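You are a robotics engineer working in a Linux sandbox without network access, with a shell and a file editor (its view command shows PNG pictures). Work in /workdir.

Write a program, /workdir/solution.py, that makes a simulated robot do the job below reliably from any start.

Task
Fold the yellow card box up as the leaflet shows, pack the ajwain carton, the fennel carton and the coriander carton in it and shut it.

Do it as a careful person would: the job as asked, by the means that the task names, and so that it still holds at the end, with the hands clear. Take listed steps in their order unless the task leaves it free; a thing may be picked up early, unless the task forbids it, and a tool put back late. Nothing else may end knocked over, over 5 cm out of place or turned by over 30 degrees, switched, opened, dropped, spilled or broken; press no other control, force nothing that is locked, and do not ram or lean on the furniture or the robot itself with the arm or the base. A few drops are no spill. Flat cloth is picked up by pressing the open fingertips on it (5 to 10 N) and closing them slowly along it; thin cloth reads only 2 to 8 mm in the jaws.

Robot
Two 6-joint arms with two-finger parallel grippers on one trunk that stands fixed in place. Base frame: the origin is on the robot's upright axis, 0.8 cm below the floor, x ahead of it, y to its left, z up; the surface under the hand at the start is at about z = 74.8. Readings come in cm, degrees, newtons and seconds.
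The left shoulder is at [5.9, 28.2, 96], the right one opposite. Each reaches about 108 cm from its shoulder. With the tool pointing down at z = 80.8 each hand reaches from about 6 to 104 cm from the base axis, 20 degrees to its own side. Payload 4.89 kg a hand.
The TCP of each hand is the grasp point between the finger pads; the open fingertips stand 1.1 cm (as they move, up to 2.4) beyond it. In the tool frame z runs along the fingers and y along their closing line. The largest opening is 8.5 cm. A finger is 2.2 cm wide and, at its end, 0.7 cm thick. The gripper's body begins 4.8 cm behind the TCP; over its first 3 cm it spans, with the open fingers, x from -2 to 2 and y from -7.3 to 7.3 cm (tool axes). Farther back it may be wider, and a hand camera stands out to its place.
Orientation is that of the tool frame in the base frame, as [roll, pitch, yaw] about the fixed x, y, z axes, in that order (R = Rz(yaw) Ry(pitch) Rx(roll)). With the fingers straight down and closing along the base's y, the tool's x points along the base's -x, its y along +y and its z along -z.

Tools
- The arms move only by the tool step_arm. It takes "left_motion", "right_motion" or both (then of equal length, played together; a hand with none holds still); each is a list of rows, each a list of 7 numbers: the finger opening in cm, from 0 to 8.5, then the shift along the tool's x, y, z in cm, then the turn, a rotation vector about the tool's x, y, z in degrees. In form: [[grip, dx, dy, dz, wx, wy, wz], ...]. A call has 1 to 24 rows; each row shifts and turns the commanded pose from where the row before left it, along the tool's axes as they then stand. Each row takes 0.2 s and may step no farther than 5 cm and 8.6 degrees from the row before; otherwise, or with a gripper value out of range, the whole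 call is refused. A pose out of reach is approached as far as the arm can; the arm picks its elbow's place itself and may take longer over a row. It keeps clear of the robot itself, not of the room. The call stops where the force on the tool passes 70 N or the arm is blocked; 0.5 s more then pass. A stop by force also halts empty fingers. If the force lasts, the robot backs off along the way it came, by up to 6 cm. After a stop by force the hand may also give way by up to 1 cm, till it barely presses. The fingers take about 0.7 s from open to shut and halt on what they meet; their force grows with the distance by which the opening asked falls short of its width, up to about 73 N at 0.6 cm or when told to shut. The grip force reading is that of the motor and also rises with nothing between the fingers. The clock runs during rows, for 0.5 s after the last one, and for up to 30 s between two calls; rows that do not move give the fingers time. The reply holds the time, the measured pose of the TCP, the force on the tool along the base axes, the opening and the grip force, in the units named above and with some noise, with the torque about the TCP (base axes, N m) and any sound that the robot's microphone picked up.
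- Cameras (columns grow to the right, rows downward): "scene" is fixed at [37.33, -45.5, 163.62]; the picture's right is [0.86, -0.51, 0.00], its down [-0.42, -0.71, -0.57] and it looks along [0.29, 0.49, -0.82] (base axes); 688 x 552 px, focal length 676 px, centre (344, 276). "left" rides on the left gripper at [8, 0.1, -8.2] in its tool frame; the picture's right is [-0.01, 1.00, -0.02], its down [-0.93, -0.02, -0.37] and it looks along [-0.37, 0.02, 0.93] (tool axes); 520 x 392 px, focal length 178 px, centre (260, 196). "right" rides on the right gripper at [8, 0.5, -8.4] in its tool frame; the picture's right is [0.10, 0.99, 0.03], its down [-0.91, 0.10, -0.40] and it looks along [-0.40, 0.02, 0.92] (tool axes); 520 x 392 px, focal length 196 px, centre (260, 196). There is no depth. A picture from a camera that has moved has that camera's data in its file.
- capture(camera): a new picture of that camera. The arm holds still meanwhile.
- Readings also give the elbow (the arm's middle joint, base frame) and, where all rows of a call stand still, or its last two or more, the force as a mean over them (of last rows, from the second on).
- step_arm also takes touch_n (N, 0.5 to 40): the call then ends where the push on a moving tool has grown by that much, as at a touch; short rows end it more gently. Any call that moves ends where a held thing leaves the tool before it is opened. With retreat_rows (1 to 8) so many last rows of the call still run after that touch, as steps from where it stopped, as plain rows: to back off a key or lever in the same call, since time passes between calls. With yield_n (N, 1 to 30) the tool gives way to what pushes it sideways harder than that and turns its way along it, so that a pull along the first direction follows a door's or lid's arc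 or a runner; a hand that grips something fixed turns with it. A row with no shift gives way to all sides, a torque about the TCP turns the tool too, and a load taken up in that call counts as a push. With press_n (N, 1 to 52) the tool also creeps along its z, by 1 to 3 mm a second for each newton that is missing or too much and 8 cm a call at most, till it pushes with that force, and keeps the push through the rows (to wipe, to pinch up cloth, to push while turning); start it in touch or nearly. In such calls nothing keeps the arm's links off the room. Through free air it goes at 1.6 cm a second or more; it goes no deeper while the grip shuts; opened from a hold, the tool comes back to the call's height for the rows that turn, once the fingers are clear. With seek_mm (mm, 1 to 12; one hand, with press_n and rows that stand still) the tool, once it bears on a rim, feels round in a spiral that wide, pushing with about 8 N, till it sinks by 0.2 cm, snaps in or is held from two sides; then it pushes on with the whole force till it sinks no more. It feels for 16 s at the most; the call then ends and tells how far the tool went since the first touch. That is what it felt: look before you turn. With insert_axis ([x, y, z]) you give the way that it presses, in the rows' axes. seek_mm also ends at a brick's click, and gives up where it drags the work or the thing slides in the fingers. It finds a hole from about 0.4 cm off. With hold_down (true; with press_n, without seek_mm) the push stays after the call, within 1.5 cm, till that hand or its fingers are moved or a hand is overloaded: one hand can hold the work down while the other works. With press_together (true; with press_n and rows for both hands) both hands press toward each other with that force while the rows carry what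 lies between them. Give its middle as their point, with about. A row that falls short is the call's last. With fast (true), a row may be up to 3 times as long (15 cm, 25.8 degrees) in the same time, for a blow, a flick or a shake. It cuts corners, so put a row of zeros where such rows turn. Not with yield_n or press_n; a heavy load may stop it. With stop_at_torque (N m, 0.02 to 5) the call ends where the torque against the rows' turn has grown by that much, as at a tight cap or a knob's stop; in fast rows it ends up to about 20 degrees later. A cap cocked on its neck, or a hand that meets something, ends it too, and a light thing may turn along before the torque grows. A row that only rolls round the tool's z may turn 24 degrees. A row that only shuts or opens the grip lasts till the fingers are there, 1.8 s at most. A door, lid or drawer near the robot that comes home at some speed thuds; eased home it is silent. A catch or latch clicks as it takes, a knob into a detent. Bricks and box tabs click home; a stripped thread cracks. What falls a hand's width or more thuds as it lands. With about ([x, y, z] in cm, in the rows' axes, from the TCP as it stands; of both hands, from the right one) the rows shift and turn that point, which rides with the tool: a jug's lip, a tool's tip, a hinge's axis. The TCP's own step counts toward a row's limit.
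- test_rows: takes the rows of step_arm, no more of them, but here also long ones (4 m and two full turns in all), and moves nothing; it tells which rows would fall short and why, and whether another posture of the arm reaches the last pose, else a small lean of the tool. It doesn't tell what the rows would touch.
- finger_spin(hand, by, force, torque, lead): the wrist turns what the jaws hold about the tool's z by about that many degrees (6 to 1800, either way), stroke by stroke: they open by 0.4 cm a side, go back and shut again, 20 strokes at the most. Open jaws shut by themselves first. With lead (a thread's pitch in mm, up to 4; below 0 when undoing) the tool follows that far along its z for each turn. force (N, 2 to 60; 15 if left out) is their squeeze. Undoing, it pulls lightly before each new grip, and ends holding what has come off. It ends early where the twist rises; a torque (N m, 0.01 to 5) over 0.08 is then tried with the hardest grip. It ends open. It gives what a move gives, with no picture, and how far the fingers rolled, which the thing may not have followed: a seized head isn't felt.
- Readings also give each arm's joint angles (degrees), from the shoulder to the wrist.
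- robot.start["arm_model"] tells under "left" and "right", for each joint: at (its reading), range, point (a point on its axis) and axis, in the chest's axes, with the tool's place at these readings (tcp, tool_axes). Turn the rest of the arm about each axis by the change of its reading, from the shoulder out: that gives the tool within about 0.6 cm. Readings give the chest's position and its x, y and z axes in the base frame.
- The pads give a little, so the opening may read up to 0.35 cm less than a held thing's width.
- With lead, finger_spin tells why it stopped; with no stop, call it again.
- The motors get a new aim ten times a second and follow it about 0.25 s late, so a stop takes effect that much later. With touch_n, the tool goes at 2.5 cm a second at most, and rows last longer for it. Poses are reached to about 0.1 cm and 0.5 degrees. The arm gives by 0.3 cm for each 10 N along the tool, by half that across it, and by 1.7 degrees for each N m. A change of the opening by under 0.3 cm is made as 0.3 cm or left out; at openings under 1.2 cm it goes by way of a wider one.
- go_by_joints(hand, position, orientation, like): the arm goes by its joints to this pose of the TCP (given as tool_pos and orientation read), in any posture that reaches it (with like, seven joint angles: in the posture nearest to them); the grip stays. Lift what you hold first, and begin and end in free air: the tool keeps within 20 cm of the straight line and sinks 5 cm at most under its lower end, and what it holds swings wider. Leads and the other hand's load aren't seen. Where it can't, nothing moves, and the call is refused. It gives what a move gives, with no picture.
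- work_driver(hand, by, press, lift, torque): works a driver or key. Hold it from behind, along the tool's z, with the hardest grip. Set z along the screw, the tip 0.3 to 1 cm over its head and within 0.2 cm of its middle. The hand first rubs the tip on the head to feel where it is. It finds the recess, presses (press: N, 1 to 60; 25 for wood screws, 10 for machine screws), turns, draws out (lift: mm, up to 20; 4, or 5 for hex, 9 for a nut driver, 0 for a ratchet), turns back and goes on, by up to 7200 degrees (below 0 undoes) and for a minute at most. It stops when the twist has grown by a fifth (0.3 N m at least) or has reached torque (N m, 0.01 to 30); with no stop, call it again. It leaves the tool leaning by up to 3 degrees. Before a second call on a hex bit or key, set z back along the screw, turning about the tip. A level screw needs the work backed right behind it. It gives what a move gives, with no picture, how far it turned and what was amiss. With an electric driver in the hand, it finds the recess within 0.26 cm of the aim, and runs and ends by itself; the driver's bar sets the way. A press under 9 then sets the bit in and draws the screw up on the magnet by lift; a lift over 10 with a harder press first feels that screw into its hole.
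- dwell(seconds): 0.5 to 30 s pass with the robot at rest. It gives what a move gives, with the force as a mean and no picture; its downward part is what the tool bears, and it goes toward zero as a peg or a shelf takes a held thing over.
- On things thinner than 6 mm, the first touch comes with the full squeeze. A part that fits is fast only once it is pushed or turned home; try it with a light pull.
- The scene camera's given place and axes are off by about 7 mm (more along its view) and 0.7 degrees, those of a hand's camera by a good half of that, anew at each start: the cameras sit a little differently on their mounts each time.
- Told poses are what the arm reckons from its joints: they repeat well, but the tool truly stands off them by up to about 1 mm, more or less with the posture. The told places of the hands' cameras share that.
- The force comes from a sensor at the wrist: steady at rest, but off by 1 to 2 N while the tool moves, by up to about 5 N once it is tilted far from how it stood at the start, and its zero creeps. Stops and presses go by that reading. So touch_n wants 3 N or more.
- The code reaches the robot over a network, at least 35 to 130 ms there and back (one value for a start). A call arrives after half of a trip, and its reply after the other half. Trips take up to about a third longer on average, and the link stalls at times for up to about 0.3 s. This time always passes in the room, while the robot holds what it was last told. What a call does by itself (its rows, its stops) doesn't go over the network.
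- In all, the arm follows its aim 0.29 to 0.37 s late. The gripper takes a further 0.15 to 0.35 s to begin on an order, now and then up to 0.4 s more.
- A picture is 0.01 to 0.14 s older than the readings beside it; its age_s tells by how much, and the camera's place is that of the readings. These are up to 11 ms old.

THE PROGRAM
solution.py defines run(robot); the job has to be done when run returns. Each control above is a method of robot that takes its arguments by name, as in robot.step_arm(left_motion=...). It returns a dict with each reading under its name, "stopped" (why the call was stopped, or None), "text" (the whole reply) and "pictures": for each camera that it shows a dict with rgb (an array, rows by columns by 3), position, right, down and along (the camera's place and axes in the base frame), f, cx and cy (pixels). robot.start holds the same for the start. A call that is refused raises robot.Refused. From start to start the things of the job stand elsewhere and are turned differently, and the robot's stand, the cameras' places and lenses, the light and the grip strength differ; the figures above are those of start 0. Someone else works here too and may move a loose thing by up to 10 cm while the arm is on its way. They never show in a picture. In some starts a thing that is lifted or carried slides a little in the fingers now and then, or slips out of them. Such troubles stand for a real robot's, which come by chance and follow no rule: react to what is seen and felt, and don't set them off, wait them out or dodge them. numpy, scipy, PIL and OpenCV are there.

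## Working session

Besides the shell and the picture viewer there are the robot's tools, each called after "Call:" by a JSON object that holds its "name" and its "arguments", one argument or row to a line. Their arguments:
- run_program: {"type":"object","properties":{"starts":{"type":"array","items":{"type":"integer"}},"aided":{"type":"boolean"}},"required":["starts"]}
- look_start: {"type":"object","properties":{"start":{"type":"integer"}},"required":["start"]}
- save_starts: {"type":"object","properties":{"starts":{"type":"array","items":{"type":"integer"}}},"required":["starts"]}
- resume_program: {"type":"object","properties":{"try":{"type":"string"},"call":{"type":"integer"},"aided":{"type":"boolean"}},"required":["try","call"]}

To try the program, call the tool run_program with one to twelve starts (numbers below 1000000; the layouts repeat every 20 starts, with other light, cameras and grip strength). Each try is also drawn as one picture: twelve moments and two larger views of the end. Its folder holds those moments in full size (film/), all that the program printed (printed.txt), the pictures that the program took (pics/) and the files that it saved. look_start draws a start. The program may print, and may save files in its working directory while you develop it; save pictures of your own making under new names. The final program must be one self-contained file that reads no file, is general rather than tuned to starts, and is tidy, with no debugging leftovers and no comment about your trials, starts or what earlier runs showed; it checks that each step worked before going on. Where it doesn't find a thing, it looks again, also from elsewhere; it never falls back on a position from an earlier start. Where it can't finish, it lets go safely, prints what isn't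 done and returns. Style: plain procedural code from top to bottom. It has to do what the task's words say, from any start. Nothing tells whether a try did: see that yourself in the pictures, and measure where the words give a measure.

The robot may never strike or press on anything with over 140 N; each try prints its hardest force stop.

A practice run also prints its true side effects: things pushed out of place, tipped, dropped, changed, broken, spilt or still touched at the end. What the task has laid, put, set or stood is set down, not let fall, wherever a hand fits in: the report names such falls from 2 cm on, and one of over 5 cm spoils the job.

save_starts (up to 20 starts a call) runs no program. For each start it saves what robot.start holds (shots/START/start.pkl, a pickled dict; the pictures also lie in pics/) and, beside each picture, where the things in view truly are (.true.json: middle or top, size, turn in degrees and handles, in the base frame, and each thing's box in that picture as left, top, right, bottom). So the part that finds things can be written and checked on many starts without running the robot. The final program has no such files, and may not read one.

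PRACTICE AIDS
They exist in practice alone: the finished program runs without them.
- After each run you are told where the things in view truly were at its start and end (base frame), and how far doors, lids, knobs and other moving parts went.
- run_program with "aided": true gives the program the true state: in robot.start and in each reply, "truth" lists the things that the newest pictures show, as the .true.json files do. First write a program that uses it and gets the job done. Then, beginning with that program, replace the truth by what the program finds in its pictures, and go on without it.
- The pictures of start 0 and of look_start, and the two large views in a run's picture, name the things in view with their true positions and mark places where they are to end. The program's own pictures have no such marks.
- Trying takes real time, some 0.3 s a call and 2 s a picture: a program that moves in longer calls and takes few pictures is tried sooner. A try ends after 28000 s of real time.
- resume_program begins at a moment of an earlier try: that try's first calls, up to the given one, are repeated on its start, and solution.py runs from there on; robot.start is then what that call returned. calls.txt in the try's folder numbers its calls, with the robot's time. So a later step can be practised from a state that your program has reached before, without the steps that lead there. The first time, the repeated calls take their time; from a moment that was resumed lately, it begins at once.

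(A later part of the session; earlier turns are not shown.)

```bash
cd /workdir && cat mk && wc -l dev/*.py && cat dev/m.py
```

```text
#!/usr/bin/env python3
# mk [LAST stage] [run folder, stage to resume at]
import sys,base64,re,py_compile
a=sys.argv[1:]; s=''.join(open(f'/workdir/dev/{f}.py').read() for f in 'm v p s dbg'.split())
s+=f"LAST={a[0] if a else 99}\n"
if len(a)>1:
    s+=f"RESUME={base64.b64encode(open(f'/workdir/runs/{a[1]}/state{a[2]}.pkl','rb').read())!r}\n"
    L=open(f'/workdir/runs/{a[1]}/log.txt').read(); t=float((re.search(rf'== {a[2]} .* t=(.*)',L) or re.search(r'== done t=(.*)',L)).group(1))
    print([l.strip() for l in open(f'/workdir/runs/{a[1]}/calls.txt') if abs(float(l.split()[1])-t)<.06])
else: s+="RESUME=None\n"
open('/workdir/solution.py','w').write(s); py_compile.compile('/workdir/solution.py',doraise=True)
    68 dev/base0.py
    16 dev/data.py
    63 dev/dbg.py
    30 dev/e1.py
    55 dev/e10.py
    50 dev/e11.py
    31 dev/e12.py
    34 dev/e13.py
    21 dev/e14.py
    17 dev/e15.py
    27 dev/e16.py
    26 dev/e17.py
    30 dev/e18.py
    20 dev/e19.py
    27 dev/e2.py
    25 dev/e20.py
    31 dev/e21.py
    25 dev/e22.py
    33 dev/e23.py
    21 dev/e24.py
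    24 dev/e25.py
    29 dev/e26.py
    19 dev/e27.py
    19 dev/e3.py
    18 dev/e4.py
    17 dev/e5.py
    17 dev/e6.py
    25 dev/e7.py
    30 dev/e8.py
    41 dev/e9.py
    49 dev/f.py
    42 dev/g.py
    52 dev/kin.py
   198 dev/m.py
     7 dev/needs.py
   305 dev/p.py
    19 dev/q.py
    20 dev/r1.py
   395 dev/s.py
     6 dev/t1.py
    29 dev/t2.py
    20 dev/t3.py
    22 dev/t4.py
    25 dev/t5.py
    19 dev/t6.py
    28 dev/t7.py
   348 dev/v.py
    29 dev/vt.py
  2502 total
import re

import numpy as np
import cv2
from scipy.spatial.transform import Rotation

HANDS = {"left": 1, "right": -1}
DOWN = np.diag([-1.0, 1.0, -1.0])
UP = np.array([0.0, 0.0, 1.0])
S = {}


def vec(*v):
    return np.array(v, float)


def sind(a):
    return np.sin(np.radians(a))


def cosd(a):
    return np.cos(np.radians(a))


def turned(degrees):
    """Places and directions on the table are complex numbers, x + iy."""
    return np.exp(1j * np.radians(degrees))


def rot(degrees):
    return Rotation.from_rotvec(np.radians(degrees)).as_matrix()


def turn_between(a, b):
    return np.degrees(Rotation.from_matrix(a.T @ b).as_rotvec())


def aim(spin, lean_x=0.0, lean_y=0.0):
    """Tool axes: fingers down, spun about the upright, the wrist leaning toward +x and +y."""
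    return rot(vec(-lean_y, lean_x, 0)) @ rot(UP * spin) @ DOWN


def aim_of(axes):
    swing = np.cross(UP, -axes[:, 2])
    size = np.linalg.norm(swing)
    swing = swing / max(size, 1e-9) * np.degrees(np.arctan2(size, -axes[2, 2]))
    twist = rot(swing).T @ axes @ DOWN
    return vec(np.degrees(np.arctan2(twist[1, 0], twist[0, 0])), swing[1], -swing[0])


def tip_length(grip):
    return np.interp(grip, [0, 1, 2, 3, 4, 5, 6, 7, 8.5], [2.37, 2.4, 2.38, 2.32, 2.22, 2.06, 1.86, 1.6, 1.07])


def measured(hand):
    r = S["reply"]
    return vec(*r[hand + "_tool_pos"]), Rotation.from_euler("xyz", r[hand + "_orientation"], degrees=True).as_matrix()


def force(hand):
    return vec(*S["reply"][hand + "_ft_force"])


def begin(robot):
    S.update(robot=robot, reply=robot.start, events="", mount=dict.fromkeys(MOUNT, 0.0))
    S["pose"] = {h: (*measured(h), opening(h)) for h in HANDS}
    if "arm_model" not in robot.start: return  # DEV
    S["shoulder"] = {h: vec(*robot.start["chest position"]) + robot.start["arm_model"][h]["point"][0] for h in HANDS}


def steps(start, waypoints, stride):
    out = []
    for end in waypoints:
        a, b = aim_of(start[1]), aim_of(end[1])
        n = int(max(1, np.ceil(np.linalg.norm(end[0] - start[0]) / stride - 1e-6), np.ceil(np.linalg.norm(b - a) / 8.4 - 1e-6)))
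        while True:
            axes = [aim(*(a + (b - a) * k / n)) for k in range(n + 1)]
            if max(np.linalg.norm(turn_between(p, q)) for p, q in zip(axes, axes[1:])) < 8.55:
                break
            n += 1
        out += [(start[0] + (end[0] - start[0]) * k / n, axes[k], end[2]) for k in range(1, n + 1)]
        start = end
    return out


def opening(hand):
    return float(np.clip(S["reply"][hand + "_opening"], 0, 8.5))


def hand_spheres(pose):
    """Balls (centre and radius) that cover a hand: first its two fingers, then knuckles, body, camera and wrist."""
    p, axes, grip = pose
    tip = tip_length(grip)
    finger = [(grip / 2 + 0.4, tip - 0.8, 1.35), (grip / 2 + 0.6, tip - 2.7, 1.5), (grip / 2 + 1.8, tip - 4.8, 1.9),
              (grip / 4 + 3.8, tip / 2 - 6, 1.6), (5.8, -7.5, 1.5), (grip / 4 + 1, -5, 2)]
    balls = vec(*[(0, side * y, z, r) for y, z, r in finger for side in (1, -1)], (0, 0, -9.5, 4.2), (0, 0, -14, 4.2),
                (0, 0, -19, 4.2), (0, 0, -24, 6), (8.3, 0, -9.3, 2.8), (-5, 0, -9, 1.8))
    return np.c_[p + balls[:, :3] @ axes.T, balls[:, 3]]


def clearance(pose):
    """How far the gripper's knuckles, camera and wrist stay above the table."""
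    balls = hand_spheres(pose)[8:]
    return (balls[:, 2] - balls[:, 3]).min() - S["origin"][2]


def move(paths, stride=4.8, **options):
    """Takes the hands through their waypoints (TCP, axes, opening); returns why it stopped, if it did."""
    for _ in range(60):
        tracks = {h: steps(S["pose"][h], w, stride) for h, w in paths.items() if w}
        if not tracks:
            return None
        for track in tracks.values():
            if min(map(clearance, track)) < 0.5:
                raise RuntimeError("a hand would come too near the table")
        n = min(24, max(map(len, tracks.values())))
        rows = {}
        for h, track in tracks.items():
            track += [track[-1]] * (n - len(track))
            rows[h + "_motion"] = [[float(v) for v in (b[2], *(a[1].T @ (b[0] - a[0])), *turn_between(a[1], b[1]))]
                                   for a, b in zip([S["pose"][h]] + track, track[:n])]
        S["reply"] = S["robot"].step_arm(**rows, **options)
        S["events"] += S["reply"]["text"]
        sounds()  # DEV
        short = re.search(r"out of reach.*?row (\d+).*", S["reply"]["text"])
        stop = S["reply"]["stopped"]
        if short:
            n = int(short.group(1))
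            log("SHORT", short.group(0))  # DEV
        for h, track in tracks.items():
            S["pose"][h] = track[n - 1]
        if stop:
            row = re.search(r"row (\d+)", stop)
            n = int(row.group(1)) - 1 if row else n - 1
            for h, track in tracks.items():
                S["pose"][h] = (*measured(h), track[n][2])
            if "changed by as much" not in stop:
                log("STOP", stop[:70])  # DEV
            if "held thing left" not in stop:
                return stop
        if short:
            return short.group(0)
        paths = {h: track[n:] for h, track in tracks.items()}
    return "kept stopping"


def go(paths, stride=4.8, **options):
    """A move that has to run to its end, or to a touch if one is asked for; returns whether it touched."""
    stop = move(paths, stride, **options)
    if stop and not ("touch_n" in options and "changed by as much" in stop):
        raise RuntimeError("a move was cut short: " + stop)
    return bool(stop)


def wait(seconds):
    S["reply"] = S["robot"].dwell(seconds=seconds)


def resync(hand):
    S["pose"][hand] = (*measured(hand), S["pose"][hand][2])


def world(p):
    return S["origin"] + S["axes"] @ vec(*p)


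def local(p):
    return S["axes"].T @ (p - S["origin"])


def tip_pose(p, way, grip, finger=0):
    """The pose that puts the fingertips' middle (or the inner edge of finger +1 or -1) at p of the box frame."""
    axes = S["axes"] @ aim(*way)
    return world(p) - axes @ vec(0, finger * grip / 2, tip_length(grip)), axes, grip


def tip_now(hand, finger=0):
    p, axes = measured(hand)
    grip = max(0.0, S["reply"][hand + "_opening"])
    return local(p + axes @ vec(0, finger * grip / 2, tip_length(grip)))


def shifted(hand, by, grip=None):
    p, axes, g = S["pose"][hand]
    return p + S["axes"] @ vec(*by), axes, g if grip is None else grip


def hold_down(hand, newtons=22):
    p, axes, grip = S["pose"][hand]
    S["reply"] = S["robot"].step_arm(**{hand + "_motion": [[float(grip), 0, 0, 0, 0, 0, 0]] * 2}, press_n=newtons,
                                     hold_down=True, insert_axis=[float(v) for v in axes.T @ -UP])
    resync(hand)


def lift(hand, by=9.0):
    resync(hand)
    go({hand: [shifted(hand, UP * by)]})
    resync(hand)
```

```bash
cd /workdir && cat dev/s.py
```

```text
def blank_needs():
    poses = [("left", tip_pose((14.6, 0, 0), (-90, 3.2, 0), 7.5, 1)), ("left", tip_pose((14.6, 0, 8), (-90, 3.2, 0), 7.5, 1)),
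             ("left", tip_pose((14.8, 5.5, 0.7), (-90, 12, 0), 4, 1)), ("left", tip_pose((15.3, 5.5, 3.8), (-90, 12, 0), 4, 1)),
             ("right", tip_pose((10.3, -12.3, 8), (90, 8, 0), 4.5)), ("right", tip_pose((6.9, -5.2, 2.3), (-52, 8, 0), 1))]
    return poses, [-14.7, -20.5j, -9 + 28j, 13 + 28j, 14 - 13j]


def over(x, y, z, spin):
    return tip_pose((x, y, z), (spin, 0, 0), 8.5)


def look(paths, crease=None, expected={}):
    """Takes the hands along their paths and sees where the box is and how far the given crease stands."""
    go(paths)
    shots = pictures(*paths)
    set_box({**S["box"], **expected})
    loose = {name: 8 if name in expected else 3 for name in CREASES if S["box"][name] not in (0, 90)}
    if crease:
        spreads = {"x": 1, "y": 1, "yaw": 3, **loose}
        likely = best_fit(shots, [S["box"]], spreads)
        other = best_fit(shots, [{**S["box"], crease: angle} for angle in range(1, 136, 10)], spreads)
        log(f"  scan {crease} {likely[crease]:.0f}:{evidence(shots, likely):.0f} {other[crease]:.0f}:{evidence(shots, other):.0f}")  # DEV
        set_box(other if evidence(shots, other) > evidence(shots, likely) + 8 else likely)
    if not locate_box(shots, loose):
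        raise RuntimeError("the box does not look as it should")
    scan(shots, expected)  # DEV


def take_hold(hand, x, y, lean, newtons):
    """Presses the box's floor onto the table with the fingertips."""
    side = HANDS[hand]
    resync(hand)
    go({hand: [tip_pose((x, y, z), (-90 * side, 0, lean * side), 3) for z in (min(9, tip_now(hand)[2] + 2), 2.5, 1.2)]})
    hold_down(hand, newtons)


def study_blank():
    """Looks at the blank closely from three sides, which tells both its place and how the cameras sit."""
    shots = []
    for spin in (70, 0, -90):
        go({"left": [over(0, 22, 16, spin)], "right": [over(0, -12, 14, -spin)]})
        shots += pictures(*HANDS)
    return locate_box(shots, MOUNT)


def outer_finger(hinge, out, spin, lean, grip):
    """Which finger is the outer one at a panel, and the poses that put its tip so far out from the crease and so high."""
    way = (spin, lean * out[0], lean * out[1])
    finger = np.sign(aim(*way)[:, 1] @ out)
    return finger, lambda r, z: tip_pose(hinge + out * r + UP * z, way, grip, finger)


def lift_edge(hand, hinge, out, length, spin, bites):
    """Raises a flat panel with a pad pressed against its edge; bites tells how far in it presses at each angle."""
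    finger, at = outer_finger(hinge, out, spin, 3.2, 7.5)
    go({hand: [at(length + 0.7, z) for z in (8, 2, 0.5)]})
    go({hand: [at(length + 0.7, -0.8)]}, 0.2, touch_n=3)
    z = tip_now(hand, finger)[2] - hinge[2]
    rep("table", hand, finger)  # DEV
    go({hand: [at(length, z - 0.05), at(length - bites[0], z - 0.08)]}, 0.3)
    rep("edge", hand, finger)  # DEV
    length = (tip_now(hand, finger) - hinge) @ out
    go({hand: [at((length - bite) * cosd(a), z + (length - bite) * sind(a)) for a, bite in bites.items()]})
    rep("lifted", hand, finger)  # DEV


def raise_side(name, sign):
    out = vec(sign, 0, 0)
    take_hold("right", -1.3 * sign, -1.5, 32, 48)
    look({"left": [over(sign * 6, 11, 14, -90)]})
    lift_edge("left", vec(sign * 9.15, 0, 0.15), out, 4.8, -90, dict.fromkeys((0, 4, 10, 18, 27, 36, 45, 54, 62), 0.75))
    away = [shifted("left", out * 0.8 + UP), shifted("left", out * 2.3 + UP), shifted("left", out * 2 + UP * 5)]
    look({"left": away + [over(sign * 7, 8, 13, -90)]}, name, {name: 25})


def bend_side(name, sign):
    """Gets a finger under a raised side and bends it well past upright, so that it springs back to about there."""
    height = 4.8
    _, at = outer_finger(vec(sign * 9.3, 5.5, 0.15), vec(sign, 0, 0), -90, 12, 4)
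    under = [at(height + r, z) for r, z in ((0, 8), (1.2, 4.6), (1.2, 2.8), (0.9, 1.8), (0.7, 0.5), (0.2, 0.5))]
    by_edge = [at(height * cosd(a) - 0.3, height * sind(a) - 1.4) for a in range(28, 85, 10)]
    by_face = [at(3.7 * cosd(a) + 0.15 * sind(a), 3.7 * sind(a) - 0.15 * cosd(a)) for a in (88, 98, 108, 118, 128, 136, 143)]
    go({"left": under + by_edge + by_face})
    wait(3)
    rep("over", "left", _)  # DEV
    back = [at(3.9 * cosd(a), 3.9 * sind(a) + 0.15) for a in (122, 102, 82)]
    look({"left": back + [at(1.8, height), at(1.8, 8), over(sign * 4, 9, 14, -90)]}, name, {name: 77})


def fold_sides():
    for name, sign in (("near side", -1), ("far side", 1)):
        insist(name, 11, raise_side, sign)
        insist(name, 68, bend_side, sign)


def insist(name, least, fold, *how):
    """Folds a crease, again if need be, till it is seen to stand at least that far."""
    for _ in range(3):
        if S["box"][name] < least:
            fold(name, *how)
    if S["box"][name] < least:
        raise RuntimeError(f"the {name} does not stay folded")


def fold_ear(name, sign, end):
    """Takes an ear between the fingers and twists it about its crease."""
    hand, lean = "left" if end > 0 else "right", sign * 8

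    def at(a, height, grip):
        p = vec(sign * 9.15, end * 8.32, 0.15) + rot(vec(0, lean, 0)) @ vec(-sign * 4 * sind(a), end * 4 * cosd(a), height)
        return tip_pose(p, (sign * end * (a - 90), lean, 0), grip)

    start = S["box"][name]
    go({hand: [at(start, 8, 4.5), at(start, 5, 4.5), at(start, 2.2, 4.5), at(start, 2.2, 0.6)]})
    go({hand: [at(a, 2.2, 0.6) for a in np.linspace(start, 140, 19)[1:]]})
    rep("twisted", hand)  # DEV
    back = [at(a, 2.2, 0.6) for a in np.linspace(132, 80, 8)] + [at(80, 2.2, 3), at(80, 8, 3)]
    look({hand: back + [over(sign * 3 + 3, end * 13, 13, 0)]}, name, {name: 70})


def fold_ears():
    insist("far back ear", 55, fold_ear, 1, 1)
    insist("near back ear", 55, fold_ear, -1, 1)
    lift("right")
    look({"right": [over(3, -13, 12, 90)], "left": [tip_pose((0, 8, 12), (-90, 0, 32), 5)]})
    take_hold("left", 0, 2, 32, 40)
    insist("far front ear", 55, fold_ear, 1, -1)
    insist("near front ear", 55, fold_ear, -1, -1)


def slope(angle):
    """The direction at that angle above the box's y axis."""
    return vec(0, cosd(angle), sind(angle))


def fold_front_wall(name):
    """Raises the front wall with the two panels beyond it, and starts their creases by tipping them over the ears."""
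    hinge, out, length = vec(0, -8.65, 0.15), vec(0, -1, 0), 10.1
    if S["box"][name] < 9:
        bites = {a: np.interp(a, [0, 10, 25, 50], [0.35, 0.4, 0.55, 0.6]) for a in (0, 2, 5, 9, 13, 17, 21, 25, 30, 35, 40, 46, 52)}
        lift_edge("right", hinge, out, length, 0, bites)
        _, at = outer_finger(hinge, out, 0, 3.2, 7.5)
        go({"right": [at(8, 9), at(11, 7)]})
        rep("off")  # DEV
    _, at = outer_finger(vec(0, 0, 0), out, 0, 12, 5.5)
    under = [at(20, 9), at(20, 3), at(19.6, 0.95), at(19, 0.95)]
    up = [at(8.35 + length * cosd(a), length * sind(a) - 1.05) for a in range(15, 95, 8)]
    tipped = lambda a: at(8.4 - 4.1 * sind(a) + 0.15 * cosd(a), 4.95 + 4.1 * cosd(a) + 0.15 * sind(a))
    go({"right": under + up + [tipped(a) for a in (20, 40, 60, 65)]})
    rep("tipped")  # DEV
    back = [tipped(a) for a in (45, 25, 0)] + [at(11, 8.7), at(14, 7.5), at(16.5, 7), at(17, 11)]
    look({"right": back + [over(3, -13, 15, 0)]}, name, {name: 40, "wall top": 18})


def corner_pose(first, second, down, corner=1):
    """The pose that puts one corner of each fingertip at the two points, the fingers running about along down."""
    grip = float(np.linalg.norm(second - first))
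    y = (second - first) / grip
    x = np.cross(y, down) / np.linalg.norm(np.cross(y, down))
    axes = S["axes"] @ np.column_stack([x, y, np.cross(x, y)])
    return world((first + second) / 2) - axes @ vec(1.1 * corner, 0, tip_length(grip)), axes, min(grip, 8.5)


def on_inner_wall(wall, top, inner, along=3.0):
    """A point on the outer face of the inner wall, with the three creases of the front at these angles."""
    turn = 180 - wall - top - inner
    return vec(-3.8, -8.65, 0.15) + 4.8 * slope(180 - wall) + 0.7 * slope(180 - wall - top) + along * slope(turn) + 0.15 * slope(turn + 90)


def roll_inner_wall():
    """With the sides held upright, rolls the inner wall over the ears and pinches it against the front wall."""

    def both(p, x, lean, z=4.0):
        return corner_pose(vec(x, p[1] + 1.2, z), p, slope(lean - 90))

    def swung(a):
        dip, lean = np.interp(a, [45, 90], [-15, -25]), np.interp(a, [-12, 90], [-5, -3])
        arm = np.interp(a, [-12, 20, 45, 90], [5.8, 7.7, 7.7, 5.6]) * vec(-cosd(a) * cosd(dip), -sind(a) * cosd(dip), sind(dip))
        return corner_pose(level + arm, level, rot(UP * a) @ slope(lean - 90))

    def pinched(inner, along, dip):
        p = on_inner_wall(90, 96, inner, along)
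        return corner_pose(p - (p[1] + 8.85) * slope(dip) / cosd(dip), p, -UP)

    first, level = on_inner_wall(*(S["box"][crease] for crease in CREASES[:3])), on_inner_wall(87, 87, 8)
    side = lambda x, z, grip: tip_pose((x, 2.5, z), (-90, 0, 32), grip)
    lift("left")
    go({"right": [both(first + (0, -2, 4), -10.8, 35, 8), both(first + (0, -1, 0), -10.8, 35)],
        "left": [side(9.7, 9, 5), side(9.7, 2.2, 5)]})
    go({"left": [side(9.15, 2.2, 3), side(9.15, 2.2, 0)]})
    hold_down("left", 10)
    rep("side held", "left")  # DEV
    for part in (((50, 20, 0, -10.8), (65, 22, 2, -10.8), (80, 25, 5, -10.8)), ((81, 25, 5, -10), (82, 26, 5, -9.25)),
                 [(*angles, -9.25) for angles in ((88, 30, 9), (89, 37, 13), (88, 50, 13), (87, 62, 13), (87, 74, 10), (87, 87, 8))]):
        points = [(on_inner_wall(*angles), x, np.interp(sum(angles), [65, 110, 182], [35, 20, -5])) for *angles, x in part]
        go({"right": [both(p, x, lean, min(4.0, p[2] - 1.5)) for p, x, lean in points]})
        rep(part[-1], "right", 1)  # DEV
    go({"right": [swung(a) for a in np.linspace(-5, 90, 14)]})
    rep("swung", "right", 1)  # DEV
    for stage in ((8, 3, 25), (16, 3, 25), (28, 3.1, 22), (38, 3.3, 17), (46, 3.5, 11), (52, 3.7, 5), (57, 3.8, 0)):
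        go({"right": [pinched(*stage)]})
    rep("pinched", "right", 1)  # DEV
    z = tip_now("right")[2]
    for grip in (2.35, 2.0, 1.65, 1.3, 0.95, 0.6):
        outer = vec(-3.8, -8.85 + max(0, 1 - grip) / 2, z)
        go({"right": [corner_pose(outer, outer + (0, grip, 0), -UP)]})
    rep("shut", "right", 1)  # DEV
    shut = opening("right") < 1.3
    go({"right": [shifted("right", (0, 0, 0), 4), shifted("right", (0, 0, 7), 4)]})
    return shut


def pitched(p, pitch):
    """A point of the box, once that is tipped up about its front edge."""
    return vec(0, -8.8, 0) + rot(vec(pitch, 0, 0)) @ (vec(*p) - vec(0, -8.8, 0))


def wall_pose(grip, height=1.8, pitch=0):
    return tip_pose(pitched((0, -8.3, height), pitch), (0, 0, -pitch), grip)


def fold_front():
    insist("front wall", 25, fold_front_wall)
    S["events"] = ""
    if not roll_inner_wall():
        raise RuntimeError("the inner wall does not go down")
    go({"right": [wall_pose(0, 9)] + [tip_pose((0, -8, z), (0, 0, 0), 0) for z in (6, 5, 3.9)]})
    rep("pressed")  # DEV
    log("  clicks", S["events"].count("click"))  # DEV
    resync("left")
    look({"right": [wall_pose(0, 9), over(3, -10, 15, 0)],
          "left": [shifted("left", (0, 0, 0), 4), shifted("left", (0, 2, 8), 4), over(3, 24, 20, -20)]},
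         None, dict.fromkeys(CREASES[:3] + ["near side", "far side", "near front ear", "far front ear"], 90))


def on_lid(wall, lid, along, gap=0.0):
    """A point on the lid's middle line, or that far off its outer face, with the back wall and the lid at these angles."""
    return vec(0, 8.65, 0.15) + 4.8 * slope(wall) + along * slope(wall + lid) + gap * slope(wall + lid - 90)


def lid_pose(wall, pitch, grip, along=16.3):
    return world(pitched(on_lid(wall, 0, along), pitch)), S["axes"] @ aim(0, 0, 90 - wall - pitch), grip


def ears_pose(y, z, pitch, lean=0):
    return tip_pose(pitched((0, y, z), pitch), (90, 0, -pitch - lean), 8.5)


def twist_pose(name, wall, lid, angle, grip, off=0):
    """The pose that holds a wing or the flap at that angle to the lid, or stands off from there."""
    along = slope(wall + lid)
    if name == "flap":
        out = slope(wall + lid + angle)
        p, back, camera_side = on_lid(wall, lid, 16.33) + 2.7 * out, vec(sind(10), 0, 0) + out * cosd(10), vec(-1, 0, 0)
    else:
        sign = 1 if name == "far wing" else -1
        out = vec(sign, 0, 0) * cosd(angle) + slope(wall + lid + 90) * sind(angle)
        p, back, camera_side = on_lid(wall, lid, 12.8) + (sign * 8.7, 0, 0) + 2.5 * out, along * cosd(28) + out * sind(28), -sign * out
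    y = np.cross(camera_side, back) / np.linalg.norm(np.cross(camera_side, back))
    return world(p + (off + 1.2) * back), S["axes"] @ np.column_stack([np.cross(back, y), y, -back]), grip


def move_tray():
    """Takes the tray by its front wall and slides it to where the lid can be reached from all sides."""
    poses = [("left", twist_pose(name, 38, 0, angle, 6, off)) for name, angle, off in
             (("far wing", 0, 6), ("far wing", 0, 0), ("near wing", 139, 0), ("flap", 50, 0), ("flap", 80, 7), ("flap", 134, 0))]
    poses += [("left", lid_pose(0, 22, 7, 24)), ("right", ears_pose(12, 8, 22)), ("right", over(3.5, 1, 13, 90))]
    centre, turn = best_place((poses, [-11 - 9j, -11 + 12j, 13 + 28j]), -1)
    log("  tray room", np.round(room((poses, []), place(S["box"]), turned(S["box"]["yaw"])), 1), np.round(room((poses, []), centre, turn), 1), centre, round(np.angle(turn, deg=True)))  # DEV
    go({"right": [wall_pose(4, 8), wall_pose(4), wall_pose(0.5)]})
    rep("wall")  # DEV
    set_box({**S["box"], "x": centre.real, "y": centre.imag, "yaw": np.angle(turn, deg=True)})
    go({"right": [wall_pose(0.5, 1.9), wall_pose(0.5)], "left": [over(3, 26, 22, -20)]}, 1.5)
    look({"left": [over(3, 26, 22, -20)]})


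def fold_back_wall(name):
    """Tips the tray so that the left hand can take the lid, sweeps the back ears in, and raises the back wall by the lid."""
    go({"left": [tip_pose((0, 32, 22), (-20, 0, 40), 7), lid_pose(0, 22, 7, 24)]})
    go({"right": [wall_pose(0.5, pitch=pitch) for pitch in (5, 11, 17, 22)]})
    rep("pitched")  # DEV
    go({"left": [lid_pose(0, 22, 7), lid_pose(0, 22, 0)]})
    rep("lid", "left")  # DEV
    go({"right": [wall_pose(4, pitch=22), wall_pose(4, 8, 22), ears_pose(12, 8, 22), ears_pose(12, 1, 22)]})
    go({"right": [ears_pose(7.6, 1, 22, 8)]})
    rep("swept")  # DEV
    go({"right": [ears_pose(7.6, 0.7, pitch, 8) for pitch in (17, 11, 5, 0)],
        "left": [lid_pose(22 - pitch, pitch, 0) for pitch in (17, 11, 5, 0)]})
    hold_down("right", 15)
    go({"left": [lid_pose(wall, 0, 0) for wall in (28, 35, 42, 49, 56, 62)]})
    wait(2)
    rep("62", "left")  # DEV
    go({"left": [lid_pose(wall, 0, 0) for wall in (54, 46, 38, 30)]})
    lift("right", 7)
    take_hold("right", 0, 0, 25, 30)
    rep("hold")  # DEV
    go({"left": [lid_pose(wall, 0, 0) for wall in (38, 46, 54, 62, 70, 78, 85, 91)]})
    wait(5)
    rep("91", "left")  # DEV
    back = [lid_pose(wall, 0, 0) for wall in (83, 75, 67, 59, 52)] + [lid_pose(52, 0, 7), lid_pose(52, 0, 7, 24)]
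    look({"left": back + [lid_view()]}, name, {name: 38, "lid": 1, "near back ear": 85, "far back ear": 85})


def lid_view():
    return tip_pose((0, 22, 27), (0, 0, 12), 8.5)


def fold_back():
    move_tray()
    insist("back wall", 25, fold_back_wall)


def twist_panel(name, most):
    """Takes a wing or the flap between the fingers, twists it as far as it goes and lets the crease settle there."""
    at = lambda *how: twist_pose(name, S["box"]["back wall"], S["box"]["lid"], *how)
    start = S["box"][name]
    go({"left": [at(start + 25, 6, 10), at(start, 6, 6), at(start, 6), at(start, 0)]})
    rep("gripped", "left")  # DEV
    if name == "flap":
        lift("right")
        go({"right": [tip_pose((0, -22, 14), (90, 0, -35), 5)]})
    go({"left": [at(a, 0) for a in np.linspace(start, most, 20)[1:]]})
    wait(8)
    rep("twisted", "left")  # DEV
    look({"left": [at(a, 0) for a in np.linspace(most - 6, 81, 9)] + [at(81, 3.5), at(81, 3.5, 8), lid_view()]}, name, {name: 79})


def fold_lid():
    for name, most in (("near wing", 139), ("far wing", 139), ("flap", 134)):
        insist(name, 68, twist_panel, most)


def pack():
    """Sets the first two cartons side by side, parts them with the fingers and sets the third between them."""
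    for name, sign in zip(CARTONS, (1, -1, 0)):
        width = S["cartons"][name]["width"]
        if not sign:
            between = lambda z, grip: tip_pose((0, 0.9, z), (90, 0, 0), grip)
            go({"right": [between(8, 0), between(3.5, 0)]})
            if not go({"right": [between(1.2, 0)]}, 0.5, touch_n=4):
                go({"right": [between(1.2, grip) for grip in (width / 2, width, width + 1.4)]})
            go({"right": [shifted("right", (0, 0, 0), 3), between(10, 3)]})
        move_carton(name, complex(*world((sign * (width / 2 + 1.25), 0.9, 0))[:2]), S["box"]["yaw"] + 90, True)


def shut_pose(wall, lid, along=8, gap=0.0, x=10.7, dip=0.1):
    """One fingertip on the lid's outer face, the other beside the far wing, at x and that far down it."""
    lean = np.interp(wall + lid, [30, 60, 90, 130, 180], [66, 65, 50, 30, 20])
    trailing = wall + lid + lean >= 180
    along -= 2.2 * trailing
    return corner_pose(on_lid(wall, lid, along, gap + 0.15) + (3.5, 0, 0), on_lid(wall, lid, along, gap - dip) + (x, 0, 0),
                       slope(-90 - lean), 1 if trailing else -1)


def shut_lid():
    """Swings the lid down, a finger on either side guiding its wings in, and tucks the flap in behind the front wall."""

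    def funnel(z):
        p, axes, grip = tip_pose((-8.3, 2.8, z), (0, -36, 0), 0)
        return p + 1.1 * axes[:, 0], axes, grip

    tuck = lambda y, z: tip_pose(vec(-3, y, z) - 0.7 * slope(50), (0, 0, -50), 0)
    look({"right": [over(0, -10, 15, 0)], "left": [lid_view()]})
    wall = S["box"]["back wall"]
    go({"right": [funnel(12.5), funnel(5.6)],
        "left": [tip_pose((0, 32, 25), (-45, 0, 20), 5), tip_pose((0, 34, 18), (-90, 0, 55), 5),
                 shut_pose(wall, 0, 21, 2.5), shut_pose(wall, 0, 14, 2)]})
    hold_down("right", 25)
    rep("hold")  # DEV
    go({"left": [shut_pose(*stage) for stage in ((wall + 5, 0, 14), (55, 0, 12), (63, 0, 10), (72, 2), (80, 5), (90, 8), (90, 15), (90, 22))]})
    rep("22", "left", -1)  # DEV
    go({"left": [shut_pose(90, lid, x=x, dip=dip) for lid, x, dip in ((24, 10.5, 1.1), (26, 10.2, 2.2), (28, 9.5, 2.2), (30, 8.8, 2.2))]})
    go({"left": [shut_pose(90, lid, x=8.8, dip=2.2) for lid in (38, 42, 46, 52, 58)]})
    rep("58", "left", -1)  # DEV
    go({"left": [shut_pose(90, 60, x=10, dip=1.5), shut_pose(90, 64), shut_pose(90, 70)]})
    resync("right")
    go({"right": [shifted("right", (-2, 0, 2)), shifted("right", (-3, -12, 4)), tuck(-12, 9), tuck(-9.5, 8)]})
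    for y, z, lid in ((-6.6, 8, 73), (-6.9, 7.2, 77), (-7.2, 6.7, 81)):
        go({"right": [tuck(y, z)], "left": [shut_pose(90, lid)]})
        rep(lid, "left", -1)  # DEV
    go({"right": [tuck(-14, 10)]})
    go({"left": [shut_pose(90, lid) for lid in (84, 87, 89)]})
    rep("89", "left", -1)  # DEV
    look({"left": [shifted("left", UP * 8), over(3, 20, 18, -90)], "right": [over(0, -14, 14, 90)]},
         "lid", dict.fromkeys(CREASES, 90) | {"lid": 89})


def run(robot):
    begin(robot)
    jobs = [("find the things", survey), ("bring the blank within reach", place_blank), ("study", study_blank), ("fold the sides", fold_sides),
            ("fold the ears", fold_ears), ("fold the front", fold_front), ("fold the back wall", fold_back),
            ("fold the wings and the flap", fold_lid), ("pack the cartons", pack), ("shut the lid", shut_lid)]
    return dev_run(jobs)  # DEV
```

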